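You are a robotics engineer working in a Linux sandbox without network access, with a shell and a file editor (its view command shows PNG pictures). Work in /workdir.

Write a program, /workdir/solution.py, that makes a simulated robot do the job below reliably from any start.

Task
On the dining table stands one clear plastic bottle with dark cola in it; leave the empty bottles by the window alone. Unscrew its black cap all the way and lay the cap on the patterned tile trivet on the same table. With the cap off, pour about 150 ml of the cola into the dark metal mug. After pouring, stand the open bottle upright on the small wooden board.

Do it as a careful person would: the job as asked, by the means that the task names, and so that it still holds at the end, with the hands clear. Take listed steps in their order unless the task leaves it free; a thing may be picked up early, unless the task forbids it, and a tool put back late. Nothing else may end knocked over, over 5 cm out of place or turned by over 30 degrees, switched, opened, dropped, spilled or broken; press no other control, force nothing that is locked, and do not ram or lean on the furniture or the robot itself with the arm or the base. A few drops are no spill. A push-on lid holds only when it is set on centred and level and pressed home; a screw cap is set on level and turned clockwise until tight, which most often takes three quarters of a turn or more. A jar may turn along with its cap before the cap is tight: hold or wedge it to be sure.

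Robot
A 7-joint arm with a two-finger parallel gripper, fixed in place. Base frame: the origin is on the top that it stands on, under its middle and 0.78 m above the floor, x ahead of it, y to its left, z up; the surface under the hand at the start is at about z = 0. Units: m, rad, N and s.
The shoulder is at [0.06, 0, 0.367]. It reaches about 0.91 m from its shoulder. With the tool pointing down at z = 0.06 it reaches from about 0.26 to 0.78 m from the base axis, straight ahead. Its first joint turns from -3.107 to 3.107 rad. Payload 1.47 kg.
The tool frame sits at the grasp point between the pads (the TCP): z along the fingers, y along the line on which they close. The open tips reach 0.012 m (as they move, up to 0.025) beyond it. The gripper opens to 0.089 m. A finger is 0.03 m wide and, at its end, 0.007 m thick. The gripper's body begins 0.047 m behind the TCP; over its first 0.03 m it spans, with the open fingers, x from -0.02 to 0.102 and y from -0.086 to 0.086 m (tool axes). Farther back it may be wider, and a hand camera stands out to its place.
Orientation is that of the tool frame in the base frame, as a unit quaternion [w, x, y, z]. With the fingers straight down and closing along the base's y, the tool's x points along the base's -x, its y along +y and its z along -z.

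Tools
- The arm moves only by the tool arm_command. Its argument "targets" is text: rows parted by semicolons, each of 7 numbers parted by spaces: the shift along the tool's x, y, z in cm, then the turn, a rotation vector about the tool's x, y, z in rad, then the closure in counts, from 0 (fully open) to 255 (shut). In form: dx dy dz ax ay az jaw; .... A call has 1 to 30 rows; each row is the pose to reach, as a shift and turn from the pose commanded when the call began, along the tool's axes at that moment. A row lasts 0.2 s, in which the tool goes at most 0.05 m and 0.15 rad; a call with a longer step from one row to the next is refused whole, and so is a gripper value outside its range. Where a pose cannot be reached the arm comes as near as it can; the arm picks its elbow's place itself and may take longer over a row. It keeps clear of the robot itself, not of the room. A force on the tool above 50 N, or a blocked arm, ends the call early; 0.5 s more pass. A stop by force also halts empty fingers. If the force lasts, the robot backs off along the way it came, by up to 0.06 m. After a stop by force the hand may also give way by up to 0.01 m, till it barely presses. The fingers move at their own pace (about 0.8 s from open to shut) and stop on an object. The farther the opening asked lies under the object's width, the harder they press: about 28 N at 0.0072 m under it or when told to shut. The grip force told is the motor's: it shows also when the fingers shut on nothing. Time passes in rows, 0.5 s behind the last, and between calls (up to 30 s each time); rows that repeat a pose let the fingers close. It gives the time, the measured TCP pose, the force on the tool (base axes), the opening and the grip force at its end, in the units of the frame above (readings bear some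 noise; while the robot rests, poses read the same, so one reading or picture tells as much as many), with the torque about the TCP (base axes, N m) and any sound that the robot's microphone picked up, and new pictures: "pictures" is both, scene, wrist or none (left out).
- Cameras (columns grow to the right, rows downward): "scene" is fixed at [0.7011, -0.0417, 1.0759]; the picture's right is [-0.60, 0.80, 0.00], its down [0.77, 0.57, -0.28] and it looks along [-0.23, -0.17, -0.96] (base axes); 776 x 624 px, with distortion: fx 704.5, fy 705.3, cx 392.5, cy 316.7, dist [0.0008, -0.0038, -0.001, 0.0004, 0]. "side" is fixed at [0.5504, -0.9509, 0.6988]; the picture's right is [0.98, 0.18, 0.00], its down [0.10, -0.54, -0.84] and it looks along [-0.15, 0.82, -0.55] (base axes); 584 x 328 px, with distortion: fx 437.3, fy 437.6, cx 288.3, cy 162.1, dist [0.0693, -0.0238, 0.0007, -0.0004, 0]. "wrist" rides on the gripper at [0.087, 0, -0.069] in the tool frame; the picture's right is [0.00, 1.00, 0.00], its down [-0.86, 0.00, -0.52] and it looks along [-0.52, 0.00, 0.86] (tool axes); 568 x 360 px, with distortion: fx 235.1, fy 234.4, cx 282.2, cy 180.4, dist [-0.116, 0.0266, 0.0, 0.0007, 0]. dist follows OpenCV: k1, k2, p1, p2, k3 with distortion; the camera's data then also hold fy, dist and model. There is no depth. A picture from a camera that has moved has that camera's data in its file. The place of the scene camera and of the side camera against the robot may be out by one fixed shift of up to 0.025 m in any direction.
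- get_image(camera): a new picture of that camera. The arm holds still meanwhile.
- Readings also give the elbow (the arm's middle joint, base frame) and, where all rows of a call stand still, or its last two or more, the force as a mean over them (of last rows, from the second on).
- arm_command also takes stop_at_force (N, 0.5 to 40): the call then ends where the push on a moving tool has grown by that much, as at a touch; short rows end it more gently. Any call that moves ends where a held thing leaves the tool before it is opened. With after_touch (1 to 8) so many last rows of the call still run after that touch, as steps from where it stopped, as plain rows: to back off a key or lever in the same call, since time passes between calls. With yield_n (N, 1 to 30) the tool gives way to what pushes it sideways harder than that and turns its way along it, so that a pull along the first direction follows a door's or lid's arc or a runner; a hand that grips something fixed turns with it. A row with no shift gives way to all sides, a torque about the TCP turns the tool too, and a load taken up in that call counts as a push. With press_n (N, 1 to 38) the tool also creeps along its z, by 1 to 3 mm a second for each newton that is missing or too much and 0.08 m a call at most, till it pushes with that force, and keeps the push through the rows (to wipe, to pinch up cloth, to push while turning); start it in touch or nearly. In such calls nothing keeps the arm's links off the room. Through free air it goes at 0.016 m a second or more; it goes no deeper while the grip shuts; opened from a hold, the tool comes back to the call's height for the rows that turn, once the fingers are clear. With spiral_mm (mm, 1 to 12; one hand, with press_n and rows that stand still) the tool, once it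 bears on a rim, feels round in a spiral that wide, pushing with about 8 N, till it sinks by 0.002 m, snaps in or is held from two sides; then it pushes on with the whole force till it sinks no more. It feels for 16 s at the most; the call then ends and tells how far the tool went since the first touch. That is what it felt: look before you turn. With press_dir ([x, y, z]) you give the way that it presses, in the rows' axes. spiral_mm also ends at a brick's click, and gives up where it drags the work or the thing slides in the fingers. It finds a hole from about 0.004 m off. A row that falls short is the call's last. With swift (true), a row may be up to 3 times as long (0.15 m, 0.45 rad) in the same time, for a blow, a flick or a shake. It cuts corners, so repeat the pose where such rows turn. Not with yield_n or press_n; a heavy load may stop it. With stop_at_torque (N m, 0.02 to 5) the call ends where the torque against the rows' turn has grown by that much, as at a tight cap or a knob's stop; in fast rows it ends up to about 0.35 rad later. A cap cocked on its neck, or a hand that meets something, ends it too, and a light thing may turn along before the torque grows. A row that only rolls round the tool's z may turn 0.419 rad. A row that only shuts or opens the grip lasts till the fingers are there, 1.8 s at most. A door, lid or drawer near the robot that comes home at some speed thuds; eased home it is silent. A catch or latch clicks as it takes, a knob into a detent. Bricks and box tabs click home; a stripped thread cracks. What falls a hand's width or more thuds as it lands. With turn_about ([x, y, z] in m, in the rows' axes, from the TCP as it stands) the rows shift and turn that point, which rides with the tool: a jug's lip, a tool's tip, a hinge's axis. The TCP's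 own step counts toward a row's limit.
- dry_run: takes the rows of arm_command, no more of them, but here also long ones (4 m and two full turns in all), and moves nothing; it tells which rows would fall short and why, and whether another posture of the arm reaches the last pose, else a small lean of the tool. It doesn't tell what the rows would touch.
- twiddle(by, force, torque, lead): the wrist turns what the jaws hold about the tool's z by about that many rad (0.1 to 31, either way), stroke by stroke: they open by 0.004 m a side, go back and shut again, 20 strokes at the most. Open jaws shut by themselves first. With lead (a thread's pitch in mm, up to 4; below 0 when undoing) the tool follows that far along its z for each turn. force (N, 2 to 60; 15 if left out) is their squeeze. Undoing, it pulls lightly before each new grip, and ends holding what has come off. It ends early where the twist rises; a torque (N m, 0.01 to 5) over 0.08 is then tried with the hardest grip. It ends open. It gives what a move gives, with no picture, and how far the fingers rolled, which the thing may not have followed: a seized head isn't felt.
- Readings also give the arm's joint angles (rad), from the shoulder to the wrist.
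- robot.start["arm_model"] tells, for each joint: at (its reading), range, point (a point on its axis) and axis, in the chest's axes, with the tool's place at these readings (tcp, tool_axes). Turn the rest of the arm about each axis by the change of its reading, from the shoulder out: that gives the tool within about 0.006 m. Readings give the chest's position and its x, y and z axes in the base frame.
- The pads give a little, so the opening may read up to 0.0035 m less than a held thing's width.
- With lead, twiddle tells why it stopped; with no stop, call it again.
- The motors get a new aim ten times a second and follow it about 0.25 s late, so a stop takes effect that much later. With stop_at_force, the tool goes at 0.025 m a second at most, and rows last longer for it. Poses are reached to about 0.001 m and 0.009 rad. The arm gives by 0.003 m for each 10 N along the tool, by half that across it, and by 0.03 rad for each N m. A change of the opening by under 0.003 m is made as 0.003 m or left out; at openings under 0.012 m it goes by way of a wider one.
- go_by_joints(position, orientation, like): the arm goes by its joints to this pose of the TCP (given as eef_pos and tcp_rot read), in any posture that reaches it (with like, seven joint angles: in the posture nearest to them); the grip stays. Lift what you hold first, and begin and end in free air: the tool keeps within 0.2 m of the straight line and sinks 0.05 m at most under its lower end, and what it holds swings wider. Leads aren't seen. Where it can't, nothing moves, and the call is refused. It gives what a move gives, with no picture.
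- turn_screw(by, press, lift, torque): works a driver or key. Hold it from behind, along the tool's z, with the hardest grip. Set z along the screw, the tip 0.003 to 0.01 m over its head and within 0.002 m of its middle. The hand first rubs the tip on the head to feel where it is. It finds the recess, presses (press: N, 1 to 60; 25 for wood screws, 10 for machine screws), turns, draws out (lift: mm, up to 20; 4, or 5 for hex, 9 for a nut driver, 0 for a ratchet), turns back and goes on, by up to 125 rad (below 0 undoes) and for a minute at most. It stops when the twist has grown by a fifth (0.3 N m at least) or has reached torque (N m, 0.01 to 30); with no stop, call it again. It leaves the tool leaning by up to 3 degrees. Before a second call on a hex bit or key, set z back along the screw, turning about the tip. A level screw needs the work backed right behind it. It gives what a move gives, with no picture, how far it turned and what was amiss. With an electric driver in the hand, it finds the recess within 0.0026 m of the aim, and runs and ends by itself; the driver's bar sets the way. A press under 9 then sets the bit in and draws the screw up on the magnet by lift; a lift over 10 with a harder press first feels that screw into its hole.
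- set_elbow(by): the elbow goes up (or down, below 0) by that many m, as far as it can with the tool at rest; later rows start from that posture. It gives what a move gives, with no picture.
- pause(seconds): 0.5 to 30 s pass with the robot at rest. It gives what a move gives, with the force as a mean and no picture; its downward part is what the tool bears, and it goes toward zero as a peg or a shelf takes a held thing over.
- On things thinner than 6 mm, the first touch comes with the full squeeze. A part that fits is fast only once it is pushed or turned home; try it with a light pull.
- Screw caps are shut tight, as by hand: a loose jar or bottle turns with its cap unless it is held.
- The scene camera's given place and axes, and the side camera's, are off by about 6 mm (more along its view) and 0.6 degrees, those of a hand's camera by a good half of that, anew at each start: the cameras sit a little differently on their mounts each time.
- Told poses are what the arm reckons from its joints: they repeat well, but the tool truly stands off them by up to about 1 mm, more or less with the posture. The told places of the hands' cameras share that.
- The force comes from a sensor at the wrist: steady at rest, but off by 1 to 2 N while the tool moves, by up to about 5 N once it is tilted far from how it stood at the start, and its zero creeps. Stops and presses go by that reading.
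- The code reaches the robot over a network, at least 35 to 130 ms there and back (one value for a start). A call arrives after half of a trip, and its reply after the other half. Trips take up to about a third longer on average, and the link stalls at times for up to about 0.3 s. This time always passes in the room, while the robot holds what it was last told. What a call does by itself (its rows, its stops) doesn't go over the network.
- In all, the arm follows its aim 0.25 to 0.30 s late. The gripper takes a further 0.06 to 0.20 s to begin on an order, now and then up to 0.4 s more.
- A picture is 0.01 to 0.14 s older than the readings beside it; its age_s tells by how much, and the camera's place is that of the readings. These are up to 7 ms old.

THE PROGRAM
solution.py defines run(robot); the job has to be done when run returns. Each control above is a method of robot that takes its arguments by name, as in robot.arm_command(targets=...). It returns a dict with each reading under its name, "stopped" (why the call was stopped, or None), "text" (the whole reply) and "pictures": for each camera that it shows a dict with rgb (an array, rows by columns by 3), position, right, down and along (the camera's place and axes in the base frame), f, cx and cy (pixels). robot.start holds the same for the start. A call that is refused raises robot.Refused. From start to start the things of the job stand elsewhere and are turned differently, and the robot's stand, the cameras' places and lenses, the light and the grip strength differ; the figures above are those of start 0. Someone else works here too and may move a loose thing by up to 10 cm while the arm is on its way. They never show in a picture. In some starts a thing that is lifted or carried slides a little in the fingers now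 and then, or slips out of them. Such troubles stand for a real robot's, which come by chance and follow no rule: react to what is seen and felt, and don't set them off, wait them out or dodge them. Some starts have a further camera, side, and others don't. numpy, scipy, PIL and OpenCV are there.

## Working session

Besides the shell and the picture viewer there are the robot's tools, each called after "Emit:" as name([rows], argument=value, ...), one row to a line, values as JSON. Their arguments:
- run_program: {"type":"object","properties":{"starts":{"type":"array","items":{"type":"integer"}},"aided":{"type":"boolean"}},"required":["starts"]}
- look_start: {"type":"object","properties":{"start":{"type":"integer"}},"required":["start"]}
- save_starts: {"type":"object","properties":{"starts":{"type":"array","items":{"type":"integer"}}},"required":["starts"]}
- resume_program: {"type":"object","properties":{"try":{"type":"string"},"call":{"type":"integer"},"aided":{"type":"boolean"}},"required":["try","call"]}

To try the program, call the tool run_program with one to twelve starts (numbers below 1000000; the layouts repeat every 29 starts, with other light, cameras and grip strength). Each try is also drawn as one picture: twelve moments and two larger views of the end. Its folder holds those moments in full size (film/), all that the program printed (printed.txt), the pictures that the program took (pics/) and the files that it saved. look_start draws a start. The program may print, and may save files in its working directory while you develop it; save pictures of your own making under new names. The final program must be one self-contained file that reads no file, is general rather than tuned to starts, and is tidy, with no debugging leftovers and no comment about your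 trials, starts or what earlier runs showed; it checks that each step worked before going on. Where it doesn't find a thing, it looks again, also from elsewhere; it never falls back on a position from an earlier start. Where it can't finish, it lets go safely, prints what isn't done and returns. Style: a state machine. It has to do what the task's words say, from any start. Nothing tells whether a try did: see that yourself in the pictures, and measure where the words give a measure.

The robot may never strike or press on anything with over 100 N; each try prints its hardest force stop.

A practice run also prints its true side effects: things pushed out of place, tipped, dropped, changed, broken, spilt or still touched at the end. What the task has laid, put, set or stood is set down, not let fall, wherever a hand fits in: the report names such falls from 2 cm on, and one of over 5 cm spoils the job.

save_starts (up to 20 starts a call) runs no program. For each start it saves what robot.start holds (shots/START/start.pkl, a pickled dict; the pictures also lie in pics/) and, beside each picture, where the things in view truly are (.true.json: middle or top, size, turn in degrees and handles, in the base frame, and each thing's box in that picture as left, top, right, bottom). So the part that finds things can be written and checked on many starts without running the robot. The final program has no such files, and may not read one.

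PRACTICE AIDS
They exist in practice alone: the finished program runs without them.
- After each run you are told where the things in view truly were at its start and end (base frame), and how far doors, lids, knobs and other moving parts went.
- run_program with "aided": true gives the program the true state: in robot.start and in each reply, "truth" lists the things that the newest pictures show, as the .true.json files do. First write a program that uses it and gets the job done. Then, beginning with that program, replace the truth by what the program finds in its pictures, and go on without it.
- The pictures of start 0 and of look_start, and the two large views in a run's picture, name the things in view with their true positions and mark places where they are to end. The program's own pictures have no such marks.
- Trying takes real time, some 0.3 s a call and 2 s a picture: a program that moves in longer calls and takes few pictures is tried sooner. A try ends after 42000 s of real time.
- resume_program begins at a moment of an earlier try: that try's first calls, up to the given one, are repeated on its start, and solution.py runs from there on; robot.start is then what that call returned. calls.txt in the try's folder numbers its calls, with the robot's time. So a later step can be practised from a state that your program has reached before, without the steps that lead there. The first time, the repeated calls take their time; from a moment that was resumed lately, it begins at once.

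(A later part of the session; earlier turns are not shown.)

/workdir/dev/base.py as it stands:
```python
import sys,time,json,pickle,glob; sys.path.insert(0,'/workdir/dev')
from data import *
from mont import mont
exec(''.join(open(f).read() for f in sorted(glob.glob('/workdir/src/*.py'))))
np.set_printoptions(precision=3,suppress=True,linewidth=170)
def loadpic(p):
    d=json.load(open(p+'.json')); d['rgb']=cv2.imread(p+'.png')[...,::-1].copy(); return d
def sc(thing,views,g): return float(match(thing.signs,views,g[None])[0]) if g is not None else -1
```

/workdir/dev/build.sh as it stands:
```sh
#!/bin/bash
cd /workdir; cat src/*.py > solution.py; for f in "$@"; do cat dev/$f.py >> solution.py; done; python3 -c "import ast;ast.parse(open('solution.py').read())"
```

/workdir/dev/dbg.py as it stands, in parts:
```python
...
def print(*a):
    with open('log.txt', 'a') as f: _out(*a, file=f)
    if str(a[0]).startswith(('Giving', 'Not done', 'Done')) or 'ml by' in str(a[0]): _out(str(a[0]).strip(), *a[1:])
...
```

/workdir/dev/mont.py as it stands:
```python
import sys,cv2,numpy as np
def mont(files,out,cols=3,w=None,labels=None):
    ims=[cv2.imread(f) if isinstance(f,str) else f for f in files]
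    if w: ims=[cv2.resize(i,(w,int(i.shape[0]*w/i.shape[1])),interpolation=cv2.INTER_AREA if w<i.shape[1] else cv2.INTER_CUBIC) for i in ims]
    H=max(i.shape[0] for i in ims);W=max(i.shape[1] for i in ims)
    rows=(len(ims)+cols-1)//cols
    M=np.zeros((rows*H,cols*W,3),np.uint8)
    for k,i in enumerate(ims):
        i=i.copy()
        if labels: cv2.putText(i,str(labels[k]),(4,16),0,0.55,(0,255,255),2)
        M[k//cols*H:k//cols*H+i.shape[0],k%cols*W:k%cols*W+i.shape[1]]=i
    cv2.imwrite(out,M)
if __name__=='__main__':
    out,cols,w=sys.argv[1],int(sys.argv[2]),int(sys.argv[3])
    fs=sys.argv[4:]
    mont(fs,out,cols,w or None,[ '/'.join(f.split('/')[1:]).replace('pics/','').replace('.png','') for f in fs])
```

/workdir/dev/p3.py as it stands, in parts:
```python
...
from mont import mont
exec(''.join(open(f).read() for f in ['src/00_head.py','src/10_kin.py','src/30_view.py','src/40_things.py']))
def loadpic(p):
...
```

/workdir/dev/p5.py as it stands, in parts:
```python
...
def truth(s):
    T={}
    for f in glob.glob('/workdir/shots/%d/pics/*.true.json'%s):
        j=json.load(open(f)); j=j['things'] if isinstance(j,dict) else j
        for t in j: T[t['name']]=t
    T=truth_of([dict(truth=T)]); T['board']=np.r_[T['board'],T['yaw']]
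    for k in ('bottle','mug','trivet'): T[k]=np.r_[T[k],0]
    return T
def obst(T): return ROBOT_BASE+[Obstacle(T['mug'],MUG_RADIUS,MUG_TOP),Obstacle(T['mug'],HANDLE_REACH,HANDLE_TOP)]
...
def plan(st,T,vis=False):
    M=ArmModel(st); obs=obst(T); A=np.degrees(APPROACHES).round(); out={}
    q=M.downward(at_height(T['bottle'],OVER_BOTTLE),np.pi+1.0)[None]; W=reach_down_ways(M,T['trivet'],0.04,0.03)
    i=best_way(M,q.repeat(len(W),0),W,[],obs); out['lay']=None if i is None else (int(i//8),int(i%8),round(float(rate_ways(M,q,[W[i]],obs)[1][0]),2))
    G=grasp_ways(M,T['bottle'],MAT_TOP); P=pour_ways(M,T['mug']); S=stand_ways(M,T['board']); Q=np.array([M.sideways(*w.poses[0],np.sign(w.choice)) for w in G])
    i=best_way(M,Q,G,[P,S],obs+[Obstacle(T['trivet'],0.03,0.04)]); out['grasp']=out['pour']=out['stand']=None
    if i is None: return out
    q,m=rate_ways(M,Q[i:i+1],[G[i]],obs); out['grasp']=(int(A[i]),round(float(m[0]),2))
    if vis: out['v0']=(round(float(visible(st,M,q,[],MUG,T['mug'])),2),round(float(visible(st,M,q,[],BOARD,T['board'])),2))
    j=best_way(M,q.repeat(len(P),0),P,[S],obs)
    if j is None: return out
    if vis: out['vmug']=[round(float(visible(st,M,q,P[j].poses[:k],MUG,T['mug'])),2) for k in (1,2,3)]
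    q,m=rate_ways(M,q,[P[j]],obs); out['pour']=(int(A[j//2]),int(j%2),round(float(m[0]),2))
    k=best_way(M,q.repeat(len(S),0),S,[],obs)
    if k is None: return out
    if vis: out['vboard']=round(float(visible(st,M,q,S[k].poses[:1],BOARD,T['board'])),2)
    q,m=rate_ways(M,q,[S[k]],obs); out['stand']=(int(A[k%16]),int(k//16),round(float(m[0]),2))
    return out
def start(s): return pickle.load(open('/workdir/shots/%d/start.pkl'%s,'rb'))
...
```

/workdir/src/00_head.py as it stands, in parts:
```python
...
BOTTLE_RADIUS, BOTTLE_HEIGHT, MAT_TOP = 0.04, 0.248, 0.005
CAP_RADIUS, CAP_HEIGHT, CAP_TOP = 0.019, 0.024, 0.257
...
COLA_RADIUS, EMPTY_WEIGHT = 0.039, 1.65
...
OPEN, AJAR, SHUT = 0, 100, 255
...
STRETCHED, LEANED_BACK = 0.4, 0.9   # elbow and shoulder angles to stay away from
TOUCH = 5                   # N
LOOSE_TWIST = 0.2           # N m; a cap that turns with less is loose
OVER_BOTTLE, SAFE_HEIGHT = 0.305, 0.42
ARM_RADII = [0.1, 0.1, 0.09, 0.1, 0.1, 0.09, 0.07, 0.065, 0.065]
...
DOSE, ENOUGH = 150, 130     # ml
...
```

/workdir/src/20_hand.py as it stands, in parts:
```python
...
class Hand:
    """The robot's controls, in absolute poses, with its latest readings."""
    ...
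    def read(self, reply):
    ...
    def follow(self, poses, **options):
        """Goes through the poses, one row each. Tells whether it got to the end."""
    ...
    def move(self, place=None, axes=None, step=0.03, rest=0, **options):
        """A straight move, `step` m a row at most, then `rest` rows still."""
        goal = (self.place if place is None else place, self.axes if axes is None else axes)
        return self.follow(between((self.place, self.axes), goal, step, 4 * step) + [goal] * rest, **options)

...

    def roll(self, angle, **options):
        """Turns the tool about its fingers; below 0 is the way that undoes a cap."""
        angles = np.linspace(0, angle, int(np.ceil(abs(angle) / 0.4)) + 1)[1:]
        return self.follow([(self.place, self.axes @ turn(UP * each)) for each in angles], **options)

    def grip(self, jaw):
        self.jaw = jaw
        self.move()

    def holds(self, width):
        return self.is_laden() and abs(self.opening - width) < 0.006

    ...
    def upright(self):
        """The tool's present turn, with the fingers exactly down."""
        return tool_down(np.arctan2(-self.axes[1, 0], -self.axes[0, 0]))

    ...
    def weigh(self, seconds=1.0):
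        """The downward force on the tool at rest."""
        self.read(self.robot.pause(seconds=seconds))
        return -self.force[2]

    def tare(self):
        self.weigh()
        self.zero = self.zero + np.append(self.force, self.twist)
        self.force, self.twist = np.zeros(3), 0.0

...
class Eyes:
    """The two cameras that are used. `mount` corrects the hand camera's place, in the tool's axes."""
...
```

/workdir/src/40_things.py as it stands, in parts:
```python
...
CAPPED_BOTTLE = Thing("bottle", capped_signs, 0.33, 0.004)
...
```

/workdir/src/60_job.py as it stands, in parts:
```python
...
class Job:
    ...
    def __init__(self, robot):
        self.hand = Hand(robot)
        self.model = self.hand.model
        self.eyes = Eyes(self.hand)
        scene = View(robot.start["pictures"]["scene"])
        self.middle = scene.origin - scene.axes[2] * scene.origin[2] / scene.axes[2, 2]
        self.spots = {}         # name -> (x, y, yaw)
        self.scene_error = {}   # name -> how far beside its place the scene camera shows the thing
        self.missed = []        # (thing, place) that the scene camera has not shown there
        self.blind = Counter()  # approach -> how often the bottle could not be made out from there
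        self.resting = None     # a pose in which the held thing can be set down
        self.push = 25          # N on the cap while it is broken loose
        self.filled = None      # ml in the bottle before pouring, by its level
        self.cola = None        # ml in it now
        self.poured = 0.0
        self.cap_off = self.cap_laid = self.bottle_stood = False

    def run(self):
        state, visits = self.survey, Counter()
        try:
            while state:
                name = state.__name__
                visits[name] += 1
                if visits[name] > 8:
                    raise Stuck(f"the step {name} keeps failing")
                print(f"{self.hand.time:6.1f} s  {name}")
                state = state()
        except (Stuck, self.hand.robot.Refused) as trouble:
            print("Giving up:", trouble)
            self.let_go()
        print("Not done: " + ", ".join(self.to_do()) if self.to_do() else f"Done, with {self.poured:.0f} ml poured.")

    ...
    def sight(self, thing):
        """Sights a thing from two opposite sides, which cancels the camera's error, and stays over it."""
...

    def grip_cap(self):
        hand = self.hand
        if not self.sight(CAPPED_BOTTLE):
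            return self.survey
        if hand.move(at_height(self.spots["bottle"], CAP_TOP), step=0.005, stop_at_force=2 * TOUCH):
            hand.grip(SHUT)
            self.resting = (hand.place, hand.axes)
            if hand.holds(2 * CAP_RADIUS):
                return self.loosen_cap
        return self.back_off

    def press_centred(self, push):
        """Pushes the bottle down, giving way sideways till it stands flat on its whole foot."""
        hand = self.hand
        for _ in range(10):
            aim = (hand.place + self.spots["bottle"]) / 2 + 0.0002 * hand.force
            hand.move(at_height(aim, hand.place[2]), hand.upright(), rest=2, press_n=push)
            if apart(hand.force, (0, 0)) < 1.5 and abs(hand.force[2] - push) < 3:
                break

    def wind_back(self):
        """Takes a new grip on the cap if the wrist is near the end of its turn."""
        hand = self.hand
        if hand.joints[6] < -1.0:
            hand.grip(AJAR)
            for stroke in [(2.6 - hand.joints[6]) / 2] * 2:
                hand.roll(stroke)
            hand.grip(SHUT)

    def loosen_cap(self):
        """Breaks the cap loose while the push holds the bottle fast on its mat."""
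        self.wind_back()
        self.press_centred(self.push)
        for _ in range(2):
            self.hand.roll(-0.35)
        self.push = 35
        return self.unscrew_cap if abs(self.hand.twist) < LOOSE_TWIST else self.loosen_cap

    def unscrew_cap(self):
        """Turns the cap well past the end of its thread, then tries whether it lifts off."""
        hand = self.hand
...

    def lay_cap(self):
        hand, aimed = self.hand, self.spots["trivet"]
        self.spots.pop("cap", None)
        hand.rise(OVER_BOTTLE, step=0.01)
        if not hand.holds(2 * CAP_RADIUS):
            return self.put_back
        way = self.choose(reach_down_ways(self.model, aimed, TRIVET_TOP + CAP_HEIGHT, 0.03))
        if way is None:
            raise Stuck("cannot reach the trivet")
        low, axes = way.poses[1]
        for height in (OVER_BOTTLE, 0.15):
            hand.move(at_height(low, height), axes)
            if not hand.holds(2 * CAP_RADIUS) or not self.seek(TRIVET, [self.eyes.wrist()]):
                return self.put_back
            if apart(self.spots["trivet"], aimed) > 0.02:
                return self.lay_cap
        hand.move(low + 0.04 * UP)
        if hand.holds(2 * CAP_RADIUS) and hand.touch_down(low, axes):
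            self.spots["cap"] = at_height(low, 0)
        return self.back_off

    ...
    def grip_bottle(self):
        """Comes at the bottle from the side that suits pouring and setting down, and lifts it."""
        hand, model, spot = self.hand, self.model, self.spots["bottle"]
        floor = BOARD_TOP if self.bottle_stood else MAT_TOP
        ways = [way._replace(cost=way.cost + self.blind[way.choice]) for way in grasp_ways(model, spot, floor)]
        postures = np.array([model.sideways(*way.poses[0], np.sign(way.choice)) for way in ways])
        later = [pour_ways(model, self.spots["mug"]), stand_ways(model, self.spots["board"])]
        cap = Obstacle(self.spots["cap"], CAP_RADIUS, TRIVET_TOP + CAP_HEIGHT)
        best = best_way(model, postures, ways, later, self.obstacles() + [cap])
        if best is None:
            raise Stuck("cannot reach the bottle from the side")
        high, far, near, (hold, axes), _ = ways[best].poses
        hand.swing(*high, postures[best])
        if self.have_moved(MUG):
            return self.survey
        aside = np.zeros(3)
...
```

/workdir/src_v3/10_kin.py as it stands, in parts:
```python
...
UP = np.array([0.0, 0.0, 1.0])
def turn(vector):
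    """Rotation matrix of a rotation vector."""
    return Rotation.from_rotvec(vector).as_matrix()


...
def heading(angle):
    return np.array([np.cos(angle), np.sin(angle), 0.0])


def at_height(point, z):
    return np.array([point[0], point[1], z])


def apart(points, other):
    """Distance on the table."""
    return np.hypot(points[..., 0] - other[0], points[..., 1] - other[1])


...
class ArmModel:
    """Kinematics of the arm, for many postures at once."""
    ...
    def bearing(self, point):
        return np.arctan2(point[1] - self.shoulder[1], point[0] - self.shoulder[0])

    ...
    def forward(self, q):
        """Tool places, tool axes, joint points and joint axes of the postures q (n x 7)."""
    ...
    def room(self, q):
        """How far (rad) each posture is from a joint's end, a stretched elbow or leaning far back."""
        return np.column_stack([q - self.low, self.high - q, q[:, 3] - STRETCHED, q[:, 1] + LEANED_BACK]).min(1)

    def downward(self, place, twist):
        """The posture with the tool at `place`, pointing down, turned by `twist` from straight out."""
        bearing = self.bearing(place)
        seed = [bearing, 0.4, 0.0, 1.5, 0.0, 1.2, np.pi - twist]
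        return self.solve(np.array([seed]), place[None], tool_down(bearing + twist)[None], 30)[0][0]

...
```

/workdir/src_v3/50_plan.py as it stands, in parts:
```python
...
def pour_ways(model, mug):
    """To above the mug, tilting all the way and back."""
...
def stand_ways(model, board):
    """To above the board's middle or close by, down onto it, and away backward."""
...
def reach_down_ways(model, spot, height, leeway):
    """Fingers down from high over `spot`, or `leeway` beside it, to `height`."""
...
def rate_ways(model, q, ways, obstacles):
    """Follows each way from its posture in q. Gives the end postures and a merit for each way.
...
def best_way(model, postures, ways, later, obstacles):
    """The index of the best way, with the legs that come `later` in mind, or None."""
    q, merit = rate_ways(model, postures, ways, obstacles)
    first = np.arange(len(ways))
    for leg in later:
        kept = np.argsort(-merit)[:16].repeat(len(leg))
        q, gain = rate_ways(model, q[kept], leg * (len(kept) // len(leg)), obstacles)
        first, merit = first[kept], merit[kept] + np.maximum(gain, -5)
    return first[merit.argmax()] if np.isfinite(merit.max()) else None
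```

```bash
cd /workdir && python3 - <<'EOF'
def sub(path, old, new):
    s=open(path).read(); assert s.count(old)==1,(path,old,s.count(old)); open(path,'w').write(s.replace(old,new))
sub('src/50_plan.py','''    """The index of the best way, with the legs that come `later` in mind, or None."""
    q, merit = rate_ways(model, postures, ways, obstacles)
    first = np.arange(len(ways))
    for leg in later:
        kept = np.argsort(-merit)[:16].repeat(len(leg))
        q, gain = rate_ways(model, q[kept], leg * (len(kept) // len(leg)), obstacles)
        first, merit = first[kept], merit[kept] + np.maximum(gain, -5)
    return first[merit.argmax()] if np.isfinite(merit.max()) else None
''','''    """The index of the best way, each taken with its best sequel in the legs that come `later`, or None."""
    q, merit = rate_ways(model, postures, ways, obstacles)
    usable = np.flatnonzero(np.isfinite(merit))
    if not usable.size:
        return None
    q, merit = q[usable], merit[usable]
    for leg in later:
        ends, gains = rate_ways(model, q.repeat(len(leg), 0), leg * len(usable), obstacles)
        sequels = gains.reshape(-1, len(leg)).argmax(1) + len(leg) * np.arange(len(usable))
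        q, merit = ends[sequels], merit + np.maximum(gains[sequels], -5)
    return usable[merit.argmax()]
''')
sub('src/60_job.py','''        later = [pour_ways(model, self.spots["mug"]), stand_ways(model, self.spots["board"])]
''','''        later = [stand_ways(model, self.spots["board"])]
        if self.poured <= ENOUGH:
            later.insert(0, pour_ways(model, self.spots["mug"]))
''')
EOF
sed -i "s/Obstacle(T\['trivet'\],0.03,0.04)/Obstacle(T['trivet'],CAP_RADIUS,0.04)/" dev/p5.py
cat > dev/p7.py <<'EOF'
exec(open('/workdir/dev/p5.py').read().split("if __name"+"__")[0])
from multiprocessing import Pool
def job(a):
    s,k=a; rng=np.random.default_rng(1000*s+k); T=truth(s)
    if k: 
        for n in ('bottle','mug','board','trivet'): T[n]=T[n]+np.r_[rng.normal(0,0.004,2),0]
    t=time.process_time(); o=plan(start(s),T); return s,k,o,time.process_time()-t,T
if __name__=='__main__':
  with Pool(4) as p:
    for s,k,o,t,T in p.imap(job,[(s,k) for s in range(29) for k in range(4)]):
        if k==0 or None in o.values() or min(v[-1] for v in o.values())<1.3: print(s,k,o,'%.1fs'%t,T['mug'][:2])
EOF
nproc; time OMP_NUM_THREADS=1 python3 dev/p7.py | cut -c1-170
```

```text
2
0 0 {'lay': (0, 1, 2.8), 'grasp': (-17, 2.83), 'pour': (-38, 1, 1.68), 'stand': (-38, 0, 3.0)} 2.7s [ 0.63  -0.176]
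0 3 {'lay': None, 'grasp': (-17, 2.84), 'pour': (-38, 1, 1.68), 'stand': (-38, 0, 3.0)} 2.8s [ 0.632 -0.178]
1 0 {'lay': (0, 1, 2.5), 'grasp': (-17, 2.55), 'pour': (-38, 0, 1.68), 'stand': (-38, 0, 3.0)} 2.8s [0.513 0.321]
2 0 {'lay': (0, 1, 2.51), 'grasp': (-8, 2.47), 'pour': (-38, 0, 1.66), 'stand': (-38, 0, 3.0)} 2.9s [0.509 0.313]
3 0 {'lay': (1, 1, 2.34), 'grasp': (-80, 2.48), 'pour': (-38, 0, 1.68), 'stand': (-65, 0, 2.96)} 3.1s [0.406 0.315]
4 0 {'lay': (0, 1, 2.51), 'grasp': (38, 2.99), 'pour': (38, 0, 1.68), 'stand': (27, 0, 2.98)} 2.9s [0.581 0.348]
5 0 {'lay': (0, 1, 2.74), 'grasp': (38, 2.99), 'pour': (65, 1, 1.6), 'stand': (80, 0, 2.93)} 2.1s [0.296 0.261]
6 0 {'lay': (0, 1, 2.5), 'grasp': (38, 2.99), 'pour': (38, 1, 1.68), 'stand': (27, 0, 2.98)} 1.6s [0.57  0.339]
7 0 {'lay': (1, 1, 2.33), 'grasp': (-80, 2.56), 'pour': (-38, 0, 1.68), 'stand': (-38, 0, 3.0)} 1.8s [0.405 0.296]
8 0 {'lay': (0, 1, 2.51), 'grasp': (-27, 2.95), 'pour': (-38, 0, 1.68), 'stand': (-38, 0, 3.0)} 1.6s [0.545 0.367]
9 0 {'lay': (0, 1, 2.73), 'grasp': (38, 2.99), 'pour': (65, 1, 1.6), 'stand': (65, 0, 2.96)} 2.0s [0.279 0.258]
10 0 {'lay': (0, 1, 2.5), 'grasp': (-38, 2.99), 'pour': (-38, 1, 1.68), 'stand': (-38, 0, 3.0)} 2.8s [0.607 0.389]
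11 0 {'lay': (1, 1, 2.4), 'grasp': (-17, 2.59), 'pour': (-38, 1, 1.68), 'stand': (-50, 0, 2.98)} 2.8s [0.552 0.269]
12 0 {'lay': (1, 1, 2.34), 'grasp': (-38, 2.99), 'pour': (-38, 0, 1.68), 'stand': (-38, 0, 3.0)} 2.9s [0.528 0.436]
13 0 {'lay': (1, 1, 2.34), 'grasp': (38, 2.99), 'pour': (50, 1, 1.65), 'stand': (80, 1, 2.67)} 3.2s [0.256 0.364]
14 0 {'lay': (1, 1, 2.34), 'grasp': (-27, 2.95), 'pour': (-38, 0, 1.68), 'stand': (-38, 0, 3.0)} 3.0s [0.501 0.387]
15 0 {'lay': (0, 1, 2.5), 'grasp': (-38, 2.99), 'pour': (-38, 1, 1.68), 'stand': (-38, 0, 3.0)} 3.1s [0.549 0.394]
16 0 {'lay': (1, 1, 2.34), 'grasp': (-27, 2.9), 'pour': (-38, 1, 1.68), 'stand': (-38, 0, 3.0)} 3.2s [0.499 0.384]
17 0 {'lay': (0, 1, 2.51), 'grasp': (-38, 2.99), 'pour': (-38, 0, 1.68), 'stand': (-38, 0, 3.0)} 2.9s [0.545 0.4  ]
18 0 {'lay': (0, 1, 2.73), 'grasp': (-38, 2.99), 'pour': (-38, 1, 1.68), 'stand': (-38, 0, 3.0)} 2.8s [0.617 0.385]
19 0 {'lay': (0, 1, 2.73), 'grasp': (38, 2.99), 'pour': (38, 1, 1.68), 'stand': (38, 0, 3.0)} 2.8s [0.66  0.323]
20 0 {'lay': (0, 1, 2.5), 'grasp': (38, 2.99), 'pour': (38, 0, 1.68), 'stand': (8, 3, 2.26)} 2.8s [0.501 0.277]
21 0 {'lay': (1, 1, 2.34), 'grasp': (38, 2.99), 'pour': (65, 1, 1.6), 'stand': (38, 0, 3.0)} 3.2s [0.187 0.327]
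22 0 {'lay': (0, 1, 2.5), 'grasp': (38, 2.99), 'pour': (38, 0, 1.68), 'stand': (17, 0, 2.84)} 2.8s [0.555 0.328]
23 0 {'lay': (0, 1, 2.51), 'grasp': (38, 2.99), 'pour': (38, 0, 1.68), 'stand': (8, 3, 2.13)} 2.7s [0.494 0.275]
24 0 {'lay': (0, 1, 2.5), 'grasp': (-17, 2.52), 'pour': (-38, 0, 1.68), 'stand': (-50, 0, 2.98)} 2.9s [0.487 0.315]
25 0 {'lay': (0, 1, 2.5), 'grasp': (38, 2.99), 'pour': (65, 1, 1.6), 'stand': (65, 0, 2.96)} 2.8s [0.251 0.295]
26 0 {'lay': (1, 1, 2.34), 'grasp': (-27, 2.91), 'pour': (-38, 0, 1.68), 'stand': (-38, 0, 3.0)} 3.0s [0.529 0.383]
27 0 {'lay': (1, 1, 2.4), 'grasp': (-27, 2.95), 'pour': (-38, 0, 1.68), 'stand': (-50, 0, 2.98)} 2.5s [0.57 0.32]
28 0 {'lay': (0, 1, 2.51), 'grasp': (38, 2.99), 'pour': (38, 0, 1.68), 'stand': (17, 0, 2.84)} 1.5s [0.543 0.276]
real	2m38.532s
user	5m10.920s
sys	0m0.534s
```

```bash
cd /workdir && cat > dev/p8.py <<'EOF'
exec(open('/workdir/dev/p5.py').read().split("if __name"+"__")[0])
s,k=0,3; rng=np.random.default_rng(1000*s+k); T=truth(s)
for n in ('bottle','mug','board','trivet'): T[n]=T[n]+np.r_[rng.normal(0,0.004,2),0]
print(T); M=ArmModel(start(0))
for b in (T['bottle'],truth(0)['bottle']):
    q=M.downward(at_height(b,OVER_BOTTLE),np.pi+1.0)[None]; print(q, M.room(q), M.forward(q)[0])
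    W=reach_down_ways(M,T['trivet'],0.04,0.03); print(rate_ways(M,q.repeat(len(W),0),W,obst(T))[1].reshape(7,8).round(1))
EOF
python3 dev/p8.py; grep -h 'rise<lay_cap' runs/013_start29/printed.txt runs/017_start116/log.txt | cut -c1-200;  grep -h 'hover<sight' runs/013_start29/printed.txt runs/017_start116/log.txt | cut -c1-200
```

```text
{'bottle': array([ 0.588, -0.46 ,  0.   ]), 'mug': array([ 0.632, -0.178,  0.   ]), 'board': array([ 0.598, -0.011,  0.   ]), 'trivet': array([ 0.272, -0.231,  0.   ]), 'yaw': np.float64(0.0), 'mugyaw': np.float64(-0.5410520681182421)}
[[-0.717  1.106 -0.002  0.4    0.002  1.632 -1.   ]] [-0.] [[ 0.587 -0.459  0.305]]
[[-inf -inf -inf -inf -inf -inf -inf -inf]
 [-inf -inf -inf -inf -inf -inf -inf -inf]
 [-inf -inf -inf -inf -inf -inf -inf -inf]
 [-inf -inf -inf -inf -inf -inf -inf -inf]
 [-inf -inf -inf -inf -inf -inf -inf -inf]
 [-inf -inf -inf -inf -inf -inf -inf -inf]
 [-inf -inf -inf -inf -inf -inf -inf -inf]]
[[-0.714  0.912 -0.     0.747  0.     1.482 -1.   ]] [0.347] [[ 0.58  -0.45   0.305]]
[[-inf  2.8  2.7  2.7  2.7  2.6  2.6  2.5]
 [-inf  2.6  2.5  2.5  2.4  2.4  2.4  2.1]
 [-inf  2.4  2.4  2.4  2.3  2.3  2.3  2.1]
 [-inf  2.4  2.2  2.3  2.2  2.2  2.   2.1]
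 [-inf -inf  2.3  2.3  2.3  2.2  2.1  2.1]
 [-inf -inf  2.5  2.4  2.4  2.4  2.3  2.2]
 [-inf  2.6  2.6  2.5  2.5  2.4  2.4  2.2]]
   . 67.7 move<rise<lay_cap [ 0.5788 -0.4504  0.2993] F [-0.1 -0.1 -0.2] M [0.02, -0.02, 0.0] w 0.0374 28.1 q [-0.77  0.91  0.13  0.76 -0.11  1.47 -1.12]  
   . 77.6 move<rise<lay_cap [ 0.5789 -0.4503  0.3045] F [ 0.03 -0.26 -0.06] M [0.06, -0.05, 0.0] w 0.0372 27.1 q [-0.75  0.9   0.09  0.76 -0.07  1.47 -1.04]  
   . 23.6 swing<hover<sight<grip_cap [ 0.5701 -0.4432  0.3049] F [-0.1 -0.6  0.1] M [0.09, -0.01, -0.01] w 0.0888 0.1 q [-0.72  0.82  0.02  0.92 -0.01  1.41 -0.4 ]  
```

```bash
cd /workdir && cat > dev/x1.py <<'EOF'


class XJob(Job):
    def __init__(self, robot):
        self.hand = Hand(robot); self.model = self.hand.model; self.eyes = Eyes(self.hand)
        self.spots = {'bottle': at_height(self.hand.place, 0)}
    def yaws(self):
        r = self.hand.robot.get_image(camera='wrist'); T = r.get('truth') or []
        T = T['things'] if isinstance(T, dict) else T
        return {t['name']: (t['yaw'], t['centre']) for t in T if t['name'] in ('soda bottle', 'lid')}
def run(robot):
    j = XJob(robot); h = j.hand; h.tare(); h.grip(SHUT); z0 = h.place[2]
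    print(j.yaws())
    for N in (20, 25, 30):
        j.press_centred(N); print('push', N, h.force.round(1), 'z %.1f' % (1e3 * (h.place[2] - z0)))
        out = []
        for k in range(9):
            h.roll(-0.012); out.append('%.2f/%.0f/%.1f' % (h.twist, h.force[2], 1e3 * (h.place[2] - z0)))
        print('   ', ' '.join(out)); print('   ', j.yaws())
EOF
bash dev/build.sh x1
```

```text
(no output)
```

Emit:
resume_program(try="runs/021_start127", call=17, aided=true)

```text
start 127: the program ran to its end; ended at 90 s after 53 calls; force stops 0; side effects: soda bottle/cap is still touched; picture: runs/022_start127/film.png
truly, at the start (base frame, m): soda bottle middle [0.693, 0.056, 0.129], turned 45.0 degrees; middle pewter measure middle [0.549, 0.283, 0.075], turned 104.0 degrees; small board middle [0.396, 0.382, 0.006], turned 45.0 degrees; lid middle [0.693, 0.056, 0.245], turned 45.0 degrees; tile trivet middle [0.325, 0.0, 0.008], turned 67.0 degrees
truly, at the end (base frame, m): soda bottle middle [0.693, 0.056, 0.129], turned 50.0 degrees; middle pewter measure middle [0.549, 0.283, 0.075], turned 104.0 degrees; small board middle [0.396, 0.382, 0.006], turned 45.0 degrees; lid middle [0.693, 0.056, 0.245], turned 61.0 degrees; rubber drip mat middle [0.693, 0.056, 0.003], turned 45.0 degrees; tile trivet middle [0.325, 0.0, 0.008], turned 67.0 degrees
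{'soda bottle': (45.0, [0.693, 0.056, 0.129]), 'lid': (45.0, [0.693, 0.056, 0.245])}
push 20 [-0.5  0.2 20.4] z 0.0
    -0.20/19/0.1 -0.35/19/0.1 -0.36/19/0.1 -0.32/20/0.1 -0.17/20/0.1 -0.35/20/0.2 -0.22/20/0.2 -0.27/20/0.2 -0.32/20/0.2
    {'soda bottle': (48.0, [0.693, 0.056, 0.129]), 'lid': (50.0, [0.693, 0.056, 0.245])}
push 25 [-0.7 -0.1 24.3] z 0.0
    -0.32/24/0.0 -0.36/24/0.0 -0.35/24/0.0 -0.39/24/-0.1 -0.38/24/-0.1 -0.38/24/-0.1 -0.40/24/-0.1 -0.38/24/-0.1 -0.37/24/-0.1
    {'soda bottle': (49.0, [0.693, 0.056, 0.129]), 'lid': (56.0, [0.693, 0.056, 0.245])}
push 30 [ 0.1 -0.2 29.7] z -0.3
    -0.23/30/-0.3 -0.35/28/-0.3 -0.32/28/-0.4 -0.38/28/-0.4 -0.36/28/-0.4 -0.35/29/-0.6 -0.35/28/-0.6 -0.35/29/-0.5 -0.34/28/-0.6
    {'soda bottle': (50.0, [0.693, 0.056, 0.129]), 'lid': (61.0, [0.693, 0.056, 0.245])}
```

```bash
cd /workdir && cat > dev/x2.py <<'EOF'

def slow(h, angle, step, **o):
    angles = np.linspace(0, angle, int(np.ceil(abs(angle) / step)) + 1)[1:]
    return h.follow([(h.place, h.axes @ turn(UP * each)) for each in angles], **o)
def run(robot):
    j = XJob(robot); h = j.hand; h.tare(); h.grip(SHUT); z0 = h.place[2]; p0 = h.place
    j.press_centred(__N__); print('push', h.force.round(1), 'z %.1f' % (1e3 * (h.place[2] - z0)))
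    for k in range(4):
        slow(h, -0.18, __S__); Y = j.yaws()
        print('%.2f/%.0f' % (h.twist, h.force[2]), (1e3 * (h.place - p0)).round(1), Y['soda bottle'][0], Y['lid'][0], h.time)
EOF
sed 's/__N__/25/; s/__S__/0.012/' dev/x2.py > dev/xx.py; bash dev/build.sh x1 xx
```

```text
(no output)
```

Emit:
resume_program(try="runs/021_start127", call=17, aided=true)

```text
start 127: the program ran to its end; ended at 63 s after 15 calls; force stops 0; side effects: soda bottle/cap is still touched; picture: runs/023_start127/film.png
truly, at the start (base frame, m): soda bottle middle [0.693, 0.056, 0.129], turned 45.0 degrees; middle pewter measure middle [0.549, 0.283, 0.075], turned 104.0 degrees; small board middle [0.396, 0.382, 0.006], turned 45.0 degrees; lid middle [0.693, 0.056, 0.245], turned 45.0 degrees; tile trivet middle [0.325, 0.0, 0.008], turned 67.0 degrees
truly, at the end (base frame, m): soda bottle middle [0.693, 0.056, 0.129], turned 46.0 degrees; middle pewter measure middle [0.549, 0.283, 0.075], turned 104.0 degrees; small board middle [0.396, 0.382, 0.006], turned 45.0 degrees; lid middle [0.693, 0.056, 0.245], turned 85.0 degrees; rubber drip mat middle [0.693, 0.056, 0.003], turned 45.0 degrees; tile trivet middle [0.325, 0.0, 0.008], turned 67.0 degrees
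push [-1.3  0.3 24.5] z -0.5
-0.33/25 [ 0.4 -0.3 -0.4] 46.0 55.0 51.4
-0.18/24 [ 0.5 -0.2 -0.4] 46.0 65.0 55.2
-0.08/24 [ 0.5 -0.1 -0.3] 46.0 75.0 59.0
-0.06/24 [ 0.5 -0.1 -0.2] 46.0 85.0 62.9
```

```bash
cd /workdir && sed 's/__N__/25/; s/__S__/0.03/' dev/x2.py > dev/xx.py; bash dev/build.sh x1 xx
```

```text
(no output)
```

Emit:
resume_program(try="runs/021_start127", call=17, aided=true)

```text
start 127: the program ran to its end; ended at 56 s after 15 calls; force stops 0; side effects: soda bottle/cap is still touched; picture: runs/024_start127/film.png
truly, at the start (base frame, m): soda bottle middle [0.693, 0.056, 0.129], turned 45.0 degrees; middle pewter measure middle [0.549, 0.283, 0.075], turned 104.0 degrees; small board middle [0.396, 0.382, 0.006], turned 45.0 degrees; lid middle [0.693, 0.056, 0.245], turned 45.0 degrees; tile trivet middle [0.325, 0.0, 0.008], turned 67.0 degrees
truly, at the end (base frame, m): soda bottle middle [0.693, 0.056, 0.129], turned 46.0 degrees; middle pewter measure middle [0.549, 0.283, 0.075], turned 104.0 degrees; small board middle [0.396, 0.382, 0.006], turned 45.0 degrees; lid middle [0.693, 0.056, 0.245], turned 86.0 degrees; rubber drip mat middle [0.693, 0.056, 0.003], turned 45.0 degrees; tile trivet middle [0.325, 0.0, 0.008], turned 67.0 degrees
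push [-1.3  0.3 24.6] z -0.4
-0.31/24 [ 0.4 -0.2 -0.4] 46.0 55.0 49.6
-0.20/24 [ 0.4 -0.2 -0.3] 46.0 65.0 51.6
-0.05/24 [ 0.4 -0.1 -0.2] 46.0 75.0 53.6
-0.08/24 [ 0.4  0.  -0.1] 46.0 86.0 55.6
```

```bash
cd /workdir && sed 's/__N__/28/; s/__S__/0.006/' dev/x2.py > dev/xx.py; bash dev/build.sh x1 xx
```

```text
(no output)
```

Emit:
resume_program(try="runs/021_start127", call=17, aided=true)

```text
start 127: the program ran to its end; ended at 76 s after 16 calls; force stops 0; side effects: soda bottle/cap is still touched; picture: runs/025_start127/film.png
truly, at the start (base frame, m): soda bottle middle [0.693, 0.056, 0.129], turned 45.0 degrees; middle pewter measure middle [0.549, 0.283, 0.075], turned 104.0 degrees; small board middle [0.396, 0.382, 0.006], turned 45.0 degrees; lid middle [0.693, 0.056, 0.245], turned 45.0 degrees; tile trivet middle [0.325, 0.0, 0.008], turned 67.0 degrees
truly, at the end (base frame, m): soda bottle middle [0.693, 0.056, 0.129], turned 47.0 degrees; middle pewter measure middle [0.549, 0.283, 0.075], turned 104.0 degrees; small board middle [0.396, 0.382, 0.006], turned 45.0 degrees; lid middle [0.693, 0.056, 0.245], turned 84.0 degrees; rubber drip mat middle [0.693, 0.056, 0.003], turned 45.0 degrees; tile trivet middle [0.325, 0.0, 0.008], turned 67.0 degrees
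push [ 0.4  0.6 27.8] z -0.3
-0.30/26 [ 0.  -0.3 -0.5] 46.0 54.0 55.7
-0.19/26 [-0.1 -0.3 -0.5] 47.0 63.0 62.5
-0.11/25 [-0.1 -0.4 -0.5] 47.0 74.0 69.3
-0.06/26 [-0.2 -0.5 -0.7] 47.0 84.0 76.1
```

```bash
cd /workdir && python3 - <<'EOF'
def sub(path, old, new):
    s=open(path).read(); assert s.count(old)==1,(path,old,s.count(old)); open(path,'w').write(s.replace(old,new))
sub('src/20_hand.py','''    def roll(self, angle, **options):
        """Turns the tool about its fingers; below 0 is the way that undoes a cap."""
        angles = np.linspace(0, angle, int(np.ceil(abs(angle) / 0.4)) + 1)[1:]
''','''    def roll(self, angle, step=0.4, **options):
        """Turns the tool about its fingers, `step` rad a row at most; below 0 is the way that undoes a cap."""
        angles = np.linspace(0, angle, int(np.ceil(abs(angle) / step)) + 1)[1:]
''')
s=open('src/60_job.py').read()
a=s.index('    def grip_cap(self):'); b=s.index('    def lay_cap(self):')
s=s[:a]+'''    def grip_cap(self):
        """Comes down on the bottle and shuts the fingers on the top half of its cap."""
        hand = self.hand
        if not self.sight(CAPPED_BOTTLE):
            return self.survey
        if not hand.move(at_height(self.spots["bottle"], CAP_TOP), step=0.005, stop_at_force=2 * TOUCH):
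            return self.back_off
        hand.grip(SHUT)
        self.resting = (hand.place, hand.axes)
        return self.loosen_cap if self.grips_cap() else self.back_off

    def grips_cap(self):
        """Whether the fingers hold the cap on the bottle and have not slid down toward its shoulder."""
        return self.hand.holds(2 * CAP_RADIUS) and self.hand.place[2] > CAP_TOP - 0.005

    def press_centred(self, push):
        """Pushes the bottle down, giving way sideways till it stands flat on its whole foot."""
        hand = self.hand
        for _ in range(10):
            aim = (hand.place + self.spots["bottle"]) / 2 + 0.0002 * hand.force
            hand.move(at_height(aim, hand.place[2]), hand.upright(), rest=2, press_n=push)
            if apart(hand.force, (0, 0)) < 1.5 and abs(hand.force[2] - push) < 3:
                break

    def loosen_cap(self):
        """Breaks the cap loose while a push holds the bottle fast on its mat; a jerk would make it spin."""
        self.press_centred(self.push)
        self.hand.roll(-0.7, step=0.018)
        loose = abs(self.hand.twist) < LOOSE_TWIST
        self.press_centred(LIGHT_PUSH)
        if not loose:
            self.push = min(self.push + 4, HARDEST_PUSH)
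        return self.unscrew_cap if loose and self.grips_cap() else self.back_off

    def wind_back(self):
        """Takes a new grip on the cap if the wrist is near the end of its turn."""
        hand = self.hand
        if hand.joints[6] < -1.0:
            hand.grip(AJAR)
            for stroke in [(2.6 - hand.joints[6]) / 2] * 2:
                hand.roll(stroke)
            hand.grip(SHUT)

    def unscrew_cap(self):
        """Turns the cap well past the end of its thread, then tries whether it lifts off without the bottle."""
        hand = self.hand
        for _ in range(4):
            self.wind_back()
            if not self.grips_cap():
                return self.back_off
            hand.move(at_height(self.spots["bottle"], hand.place[2] + 0.0003), hand.upright())
            hand.roll(-1.8, press_n=LIGHT_PUSH)
        seated = hand.place
        hand.move(seated + 0.01 * UP, step=0.005)
        if hand.weigh() > EMPTY_WEIGHT or not self.grips_cap():
            hand.move(seated, step=0.003)
            return self.back_off
        beside = seated - 0.2 * heading(self.model.bearing(seated))
        self.cap_off, self.resting = True, (at_height(beside, MAT_TOP + CAP_HEIGHT), hand.axes)
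        return self.lay_cap

'''+s[b:]
open('src/60_job.py','w').write(s)
sub('src/60_job.py',"        self.push = 25          # N on the cap while it is broken loose\n","        self.push = FIRM_PUSH\n")
sub('src/60_job.py',"if visits[name] > 8:","if visits[name] > 10:")
sub('src/00_head.py',"TOUCH = 5                   # N\n","TOUCH = 5                   # N\nLIGHT_PUSH, FIRM_PUSH, HARDEST_PUSH = 3, 25, 33     # N on the cap while it is turned\n")
EOF
grep -n 'LEVEL\|FOOT\|HELD\|flow w\|tilt \|weigh<lift' runs/021_start121/log.txt | cut -c1-170
```

```text
100:      FOOT 0.96 [-0.0003 -0.0015  0.0009]
102:      FOOT 0.90 [ 0.     -0.0006  0.0009]
103:      LEVEL 708.631147792127 level 0.1483 score 0.91 second 0.47 spot [0.7286 0.0913 0.    ] floor 0.0059 origin [ 0.606  -0.0354  0.073 ]
108:      HELD lift_bottle tilt 0 t 116.8
109:      LEVEL None level 0.1414 score 0.67 second 0.58 spot [0.7282 0.0914 0.    ] floor 0.0049 origin [0.6666 0.0273 0.0731]
111:   . 119.7 weigh<lift_bottle<g [0.7262 0.0887 0.1548] F [-0.05 -0.19 -8.87] M [-0.05, 0.03, 0.05] w 0.0792 27.5 q [-0.14  0.81  0.04  1.81  2.06  1.04  0.45]  
113:   . 125.3 weigh<lift_bottle<g [0.726  0.0888 0.3407] F [-0.08 -0.08 -8.53] M [-0.08, 0.06, 0.04] w 0.0792 28.0 q [-0.13  0.4   0.06  1.91  1.9   0.91  0.79]  
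115:      HELD have_moved tilt 0 t 125.3
116:      LEVEL 672.7934295963013 level 0.1408 score 0.68 second 0.57 spot [0.7288 0.0917 0.    ] floor 0.2057 origin [0.6673 0.0276 0.2738]
121:      HELD have_moved tilt 0 t 131.9
122:      LEVEL None level 0.1420 score 0.59 second 0.51 spot [0.3158 0.2609 0.    ] floor 0.2059 origin [0.3493 0.1776 0.2744]
126:      tilt 55.00 -> 54.70 from 0.28 held 709 gone 0.0
127:      HELD have_moved tilt 55 t 136.0
130:      flow w 8.600 held 709 gone 0.0 rate 0.0
132:      tilt 83.32 -> 83.18 from 55.04 held 709 gone 7.8
134:      flow w 7.990 held 711 gone 35.6 rate 44.7
136:      flow w 7.760 held 688 gone 60.1 rate 22.9
138:      flow w 7.580 held 676 gone 73.0 rate 14.7
140:      flow w 7.480 held 667 gone 79.9 rate 10.3
142:      tilt 84.40 -> 84.51 from 83.25 held 667 gone 92.7
144:      flow w 6.910 held 668 gone 103.8 rate 18.2
146:      flow w 6.790 held 663 gone 117.2 rate 13.0
148:      flow w 6.690 held 661 gone 127.9 rate 9.8
150:      flow w 6.590 held 662 gone 137.3 rate 7.9
152:      tilt 77.86 -> 77.78 from 84.54 held 662 gone 149.9
154:      tilt 0.00 -> 0.57 from 77.78 held 662 gone 149.9
156:      HELD have_moved tilt 1 t 157.0
157:      LEVEL 507.9399258955027 level 0.1063 score 0.68 second 0.38 spot [0.3164 0.2615 0.    ] floor 0.2047 origin [0.3509 0.1793 0.2725]
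162:      HELD have_moved tilt 1 t 160.1
163:      LEVEL 517.974486990334 level 0.1084 score 0.68 second 0.38 spot [0.4305 0.4059 0.    ] floor 0.2031 origin [0.4848 0.334  0.2716]
172:      FOOT 0.88 [0.     0.0009 0.0015]
173:      LEVEL 510.80694335116885 level 0.1069 score 0.75 second 0.27 spot [0.4316 0.4069 0.    ] floor 0.0135 origin [0.5397 0.2648 0.0792]
```

```bash
cd /workdir && sed -n 125,154p runs/021_start121/log.txt | grep '^   \.' | cut -c1-200; grep -n 'get_image' runs/021_start121/calls.txt | tail -22 | tr '\n' ' '; ls runs/021_start121/pics/*wrist.png | tail -14
```

```text
   . 136.0 tilt<_tl<pour [0.399  0.2916 0.2242] F [ 0.77  0.67 -8.8 ] M [-0.27, 0.31, 0.08] w 0.0792 28.0 q [-0.04  0.43  0.19  2.35  1.43  1.42 -0.58]  
   . 137.3 weigh<dose<pour [0.3987 0.2917 0.2247] F [ 0.76  0.71 -8.6 ] M [-0.3, 0.3, 0.08] w 0.0792 27.7 q [-0.04  0.43  0.19  2.35  1.43  1.42 -0.59]  
   . 140.6 tilt<_tl<dose<pour [0.412  0.2962 0.1883] F [ 0.37  0.37 -8.1 ] M [-0.24, 0.26, 0.02] w 0.0792 28.0 q [-0.04  0.62  0.18  2.26  1.47  1.46 -1.18]  
   . 141.6 weigh<dose<pour [0.4123 0.2953 0.1875] F [ 0.77  0.36 -7.99] M [-0.21, 0.26, 0.08] w 0.0792 27.8 q [-0.04  0.62  0.18  2.26  1.47  1.47 -1.18]  
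   . 142.7 weigh<dose<pour [0.4123 0.2953 0.1875] F [ 0.86  0.4  -7.76] M [-0.22, 0.26, 0.08] w 0.0792 27.7 q [-0.04  0.62  0.18  2.26  1.47  1.47 -1.18]  
   . 143.8 weigh<dose<pour [0.4123 0.2953 0.1875] F [ 0.84  0.38 -7.58] M [-0.23, 0.24, 0.08] w 0.0792 27.3 q [-0.04  0.62  0.18  2.26  1.47  1.47 -1.18]  
   . 144.9 weigh<dose<pour [0.4123 0.2953 0.1875] F [ 0.85  0.38 -7.48] M [-0.21, 0.24, 0.09] w 0.0792 27.7 q [-0.04  0.62  0.18  2.26  1.47  1.47 -1.18]  
   . 145.7 tilt<_tl<dose<pour [0.4116 0.2962 0.1897] F [ 0.87  0.57 -7.  ] M [-0.26, 0.22, 0.1] w 0.0792 27.9 q [-0.04  0.62  0.18  2.26  1.48  1.47 -1.2 ]  
   . 146.7 weigh<dose<pour [0.4116 0.2962 0.1896] F [ 0.84  0.66 -6.91] M [-0.25, 0.23, 0.09] w 0.0792 28.0 q [-0.04  0.62  0.18  2.26  1.48  1.47 -1.2 ]  
   . 147.8 weigh<dose<pour [0.4116 0.2962 0.1896] F [ 0.84  0.66 -6.79] M [-0.25, 0.23, 0.09] w 0.0792 28.1 q [-0.04  0.62  0.18  2.26  1.48  1.47 -1.2 ]  
   . 148.9 weigh<dose<pour [0.4116 0.2962 0.1896] F [ 0.85  0.66 -6.69] M [-0.25, 0.22, 0.08] w 0.0792 27.7 q [-0.04  0.62  0.18  2.26  1.48  1.47 -1.2 ]  
   . 149.9 weigh<dose<pour [0.4116 0.2962 0.1896] F [ 0.84  0.66 -6.59] M [-0.25, 0.22, 0.08] w 0.0792 27.9 q [-0.04  0.62  0.18  2.26  1.48  1.47 -1.2 ]  
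   . 151.7 tilt<_tl<dose<pour [0.4113 0.297  0.1853] F [ 0.77  1.67 -6.5 ] M [-0.25, 0.27, 0.09] w 0.0792 28.0 q [-0.03  0.61  0.18  2.26  1.47  1.44 -1.08]  
   . 157.0 tilt<_tl<pour [0.3179 0.2578 0.3397] F [ 1.47  0.77 -6.7 ] M [-0.11, -0.01, 0.16] w 0.0792 27.8 q [-0.04 -0.1   0.13  2.55  1.22  1.6   0.64]  
66:66 97.8 s get_image 68:68 103.9 s get_image 70:70 106.5 s get_image 72:72 108.6 s get_image 76:76 116.9 s get_image 81:81 125.4 s get_image 82:82 125.5 s get_image 84:84 131.9 s get_image 85:85 132.1 s get_image 87:87 136.1 s get_image 88:88 136.2 s get_image 102:102 157.1 s get_image 103:103 157.2 s get_image 105:105 160.1 s get_image 106:106 160.2 s get_image 113:113 171.5 s get_image 116:116 177.8 s get_image 117:117 177.8 s get_image 119:119 180.1 s get_image 120:120 180.2 s get_image 122:122 182.0 s get_image 123:123 182.1 s get_image runs/021_start121/pics/075_wrist.png
runs/021_start121/pics/078_wrist.png
runs/021_start121/pics/084_wrist.png
runs/021_start121/pics/086_wrist.png
runs/021_start121/pics/091_wrist.png
runs/021_start121/pics/097_wrist.png
runs/021_start121/pics/100_wrist.png
runs/021_start121/pics/103_wrist.png
runs/021_start121/pics/120_wrist.png
runs/021_start121/pics/123_wrist.png
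runs/021_start121/pics/132_wrist.png
runs/021_start121/pics/135_wrist.png
runs/021_start121/pics/138_wrist.png
runs/021_start121/pics/141_wrist.png
```

```bash
cd /workdir && P=runs/021_start121/pics; python3 - <<'EOF'
import sys; sys.path.insert(0,'/workdir/dev')
from mont import mont
import cv2, numpy as np
P='/workdir/runs/021_start121/pics/'
n=['086','091','097','100','103','120','123','132']
ims=[np.clip((cv2.imread(P+k+'_wrist.png')/255.)**0.6*255,0,255).astype(np.uint8) for k in n]
mont(ims,'/workdir/view/m.png',2,760,n)
EOF
```

```text
(no output)
```

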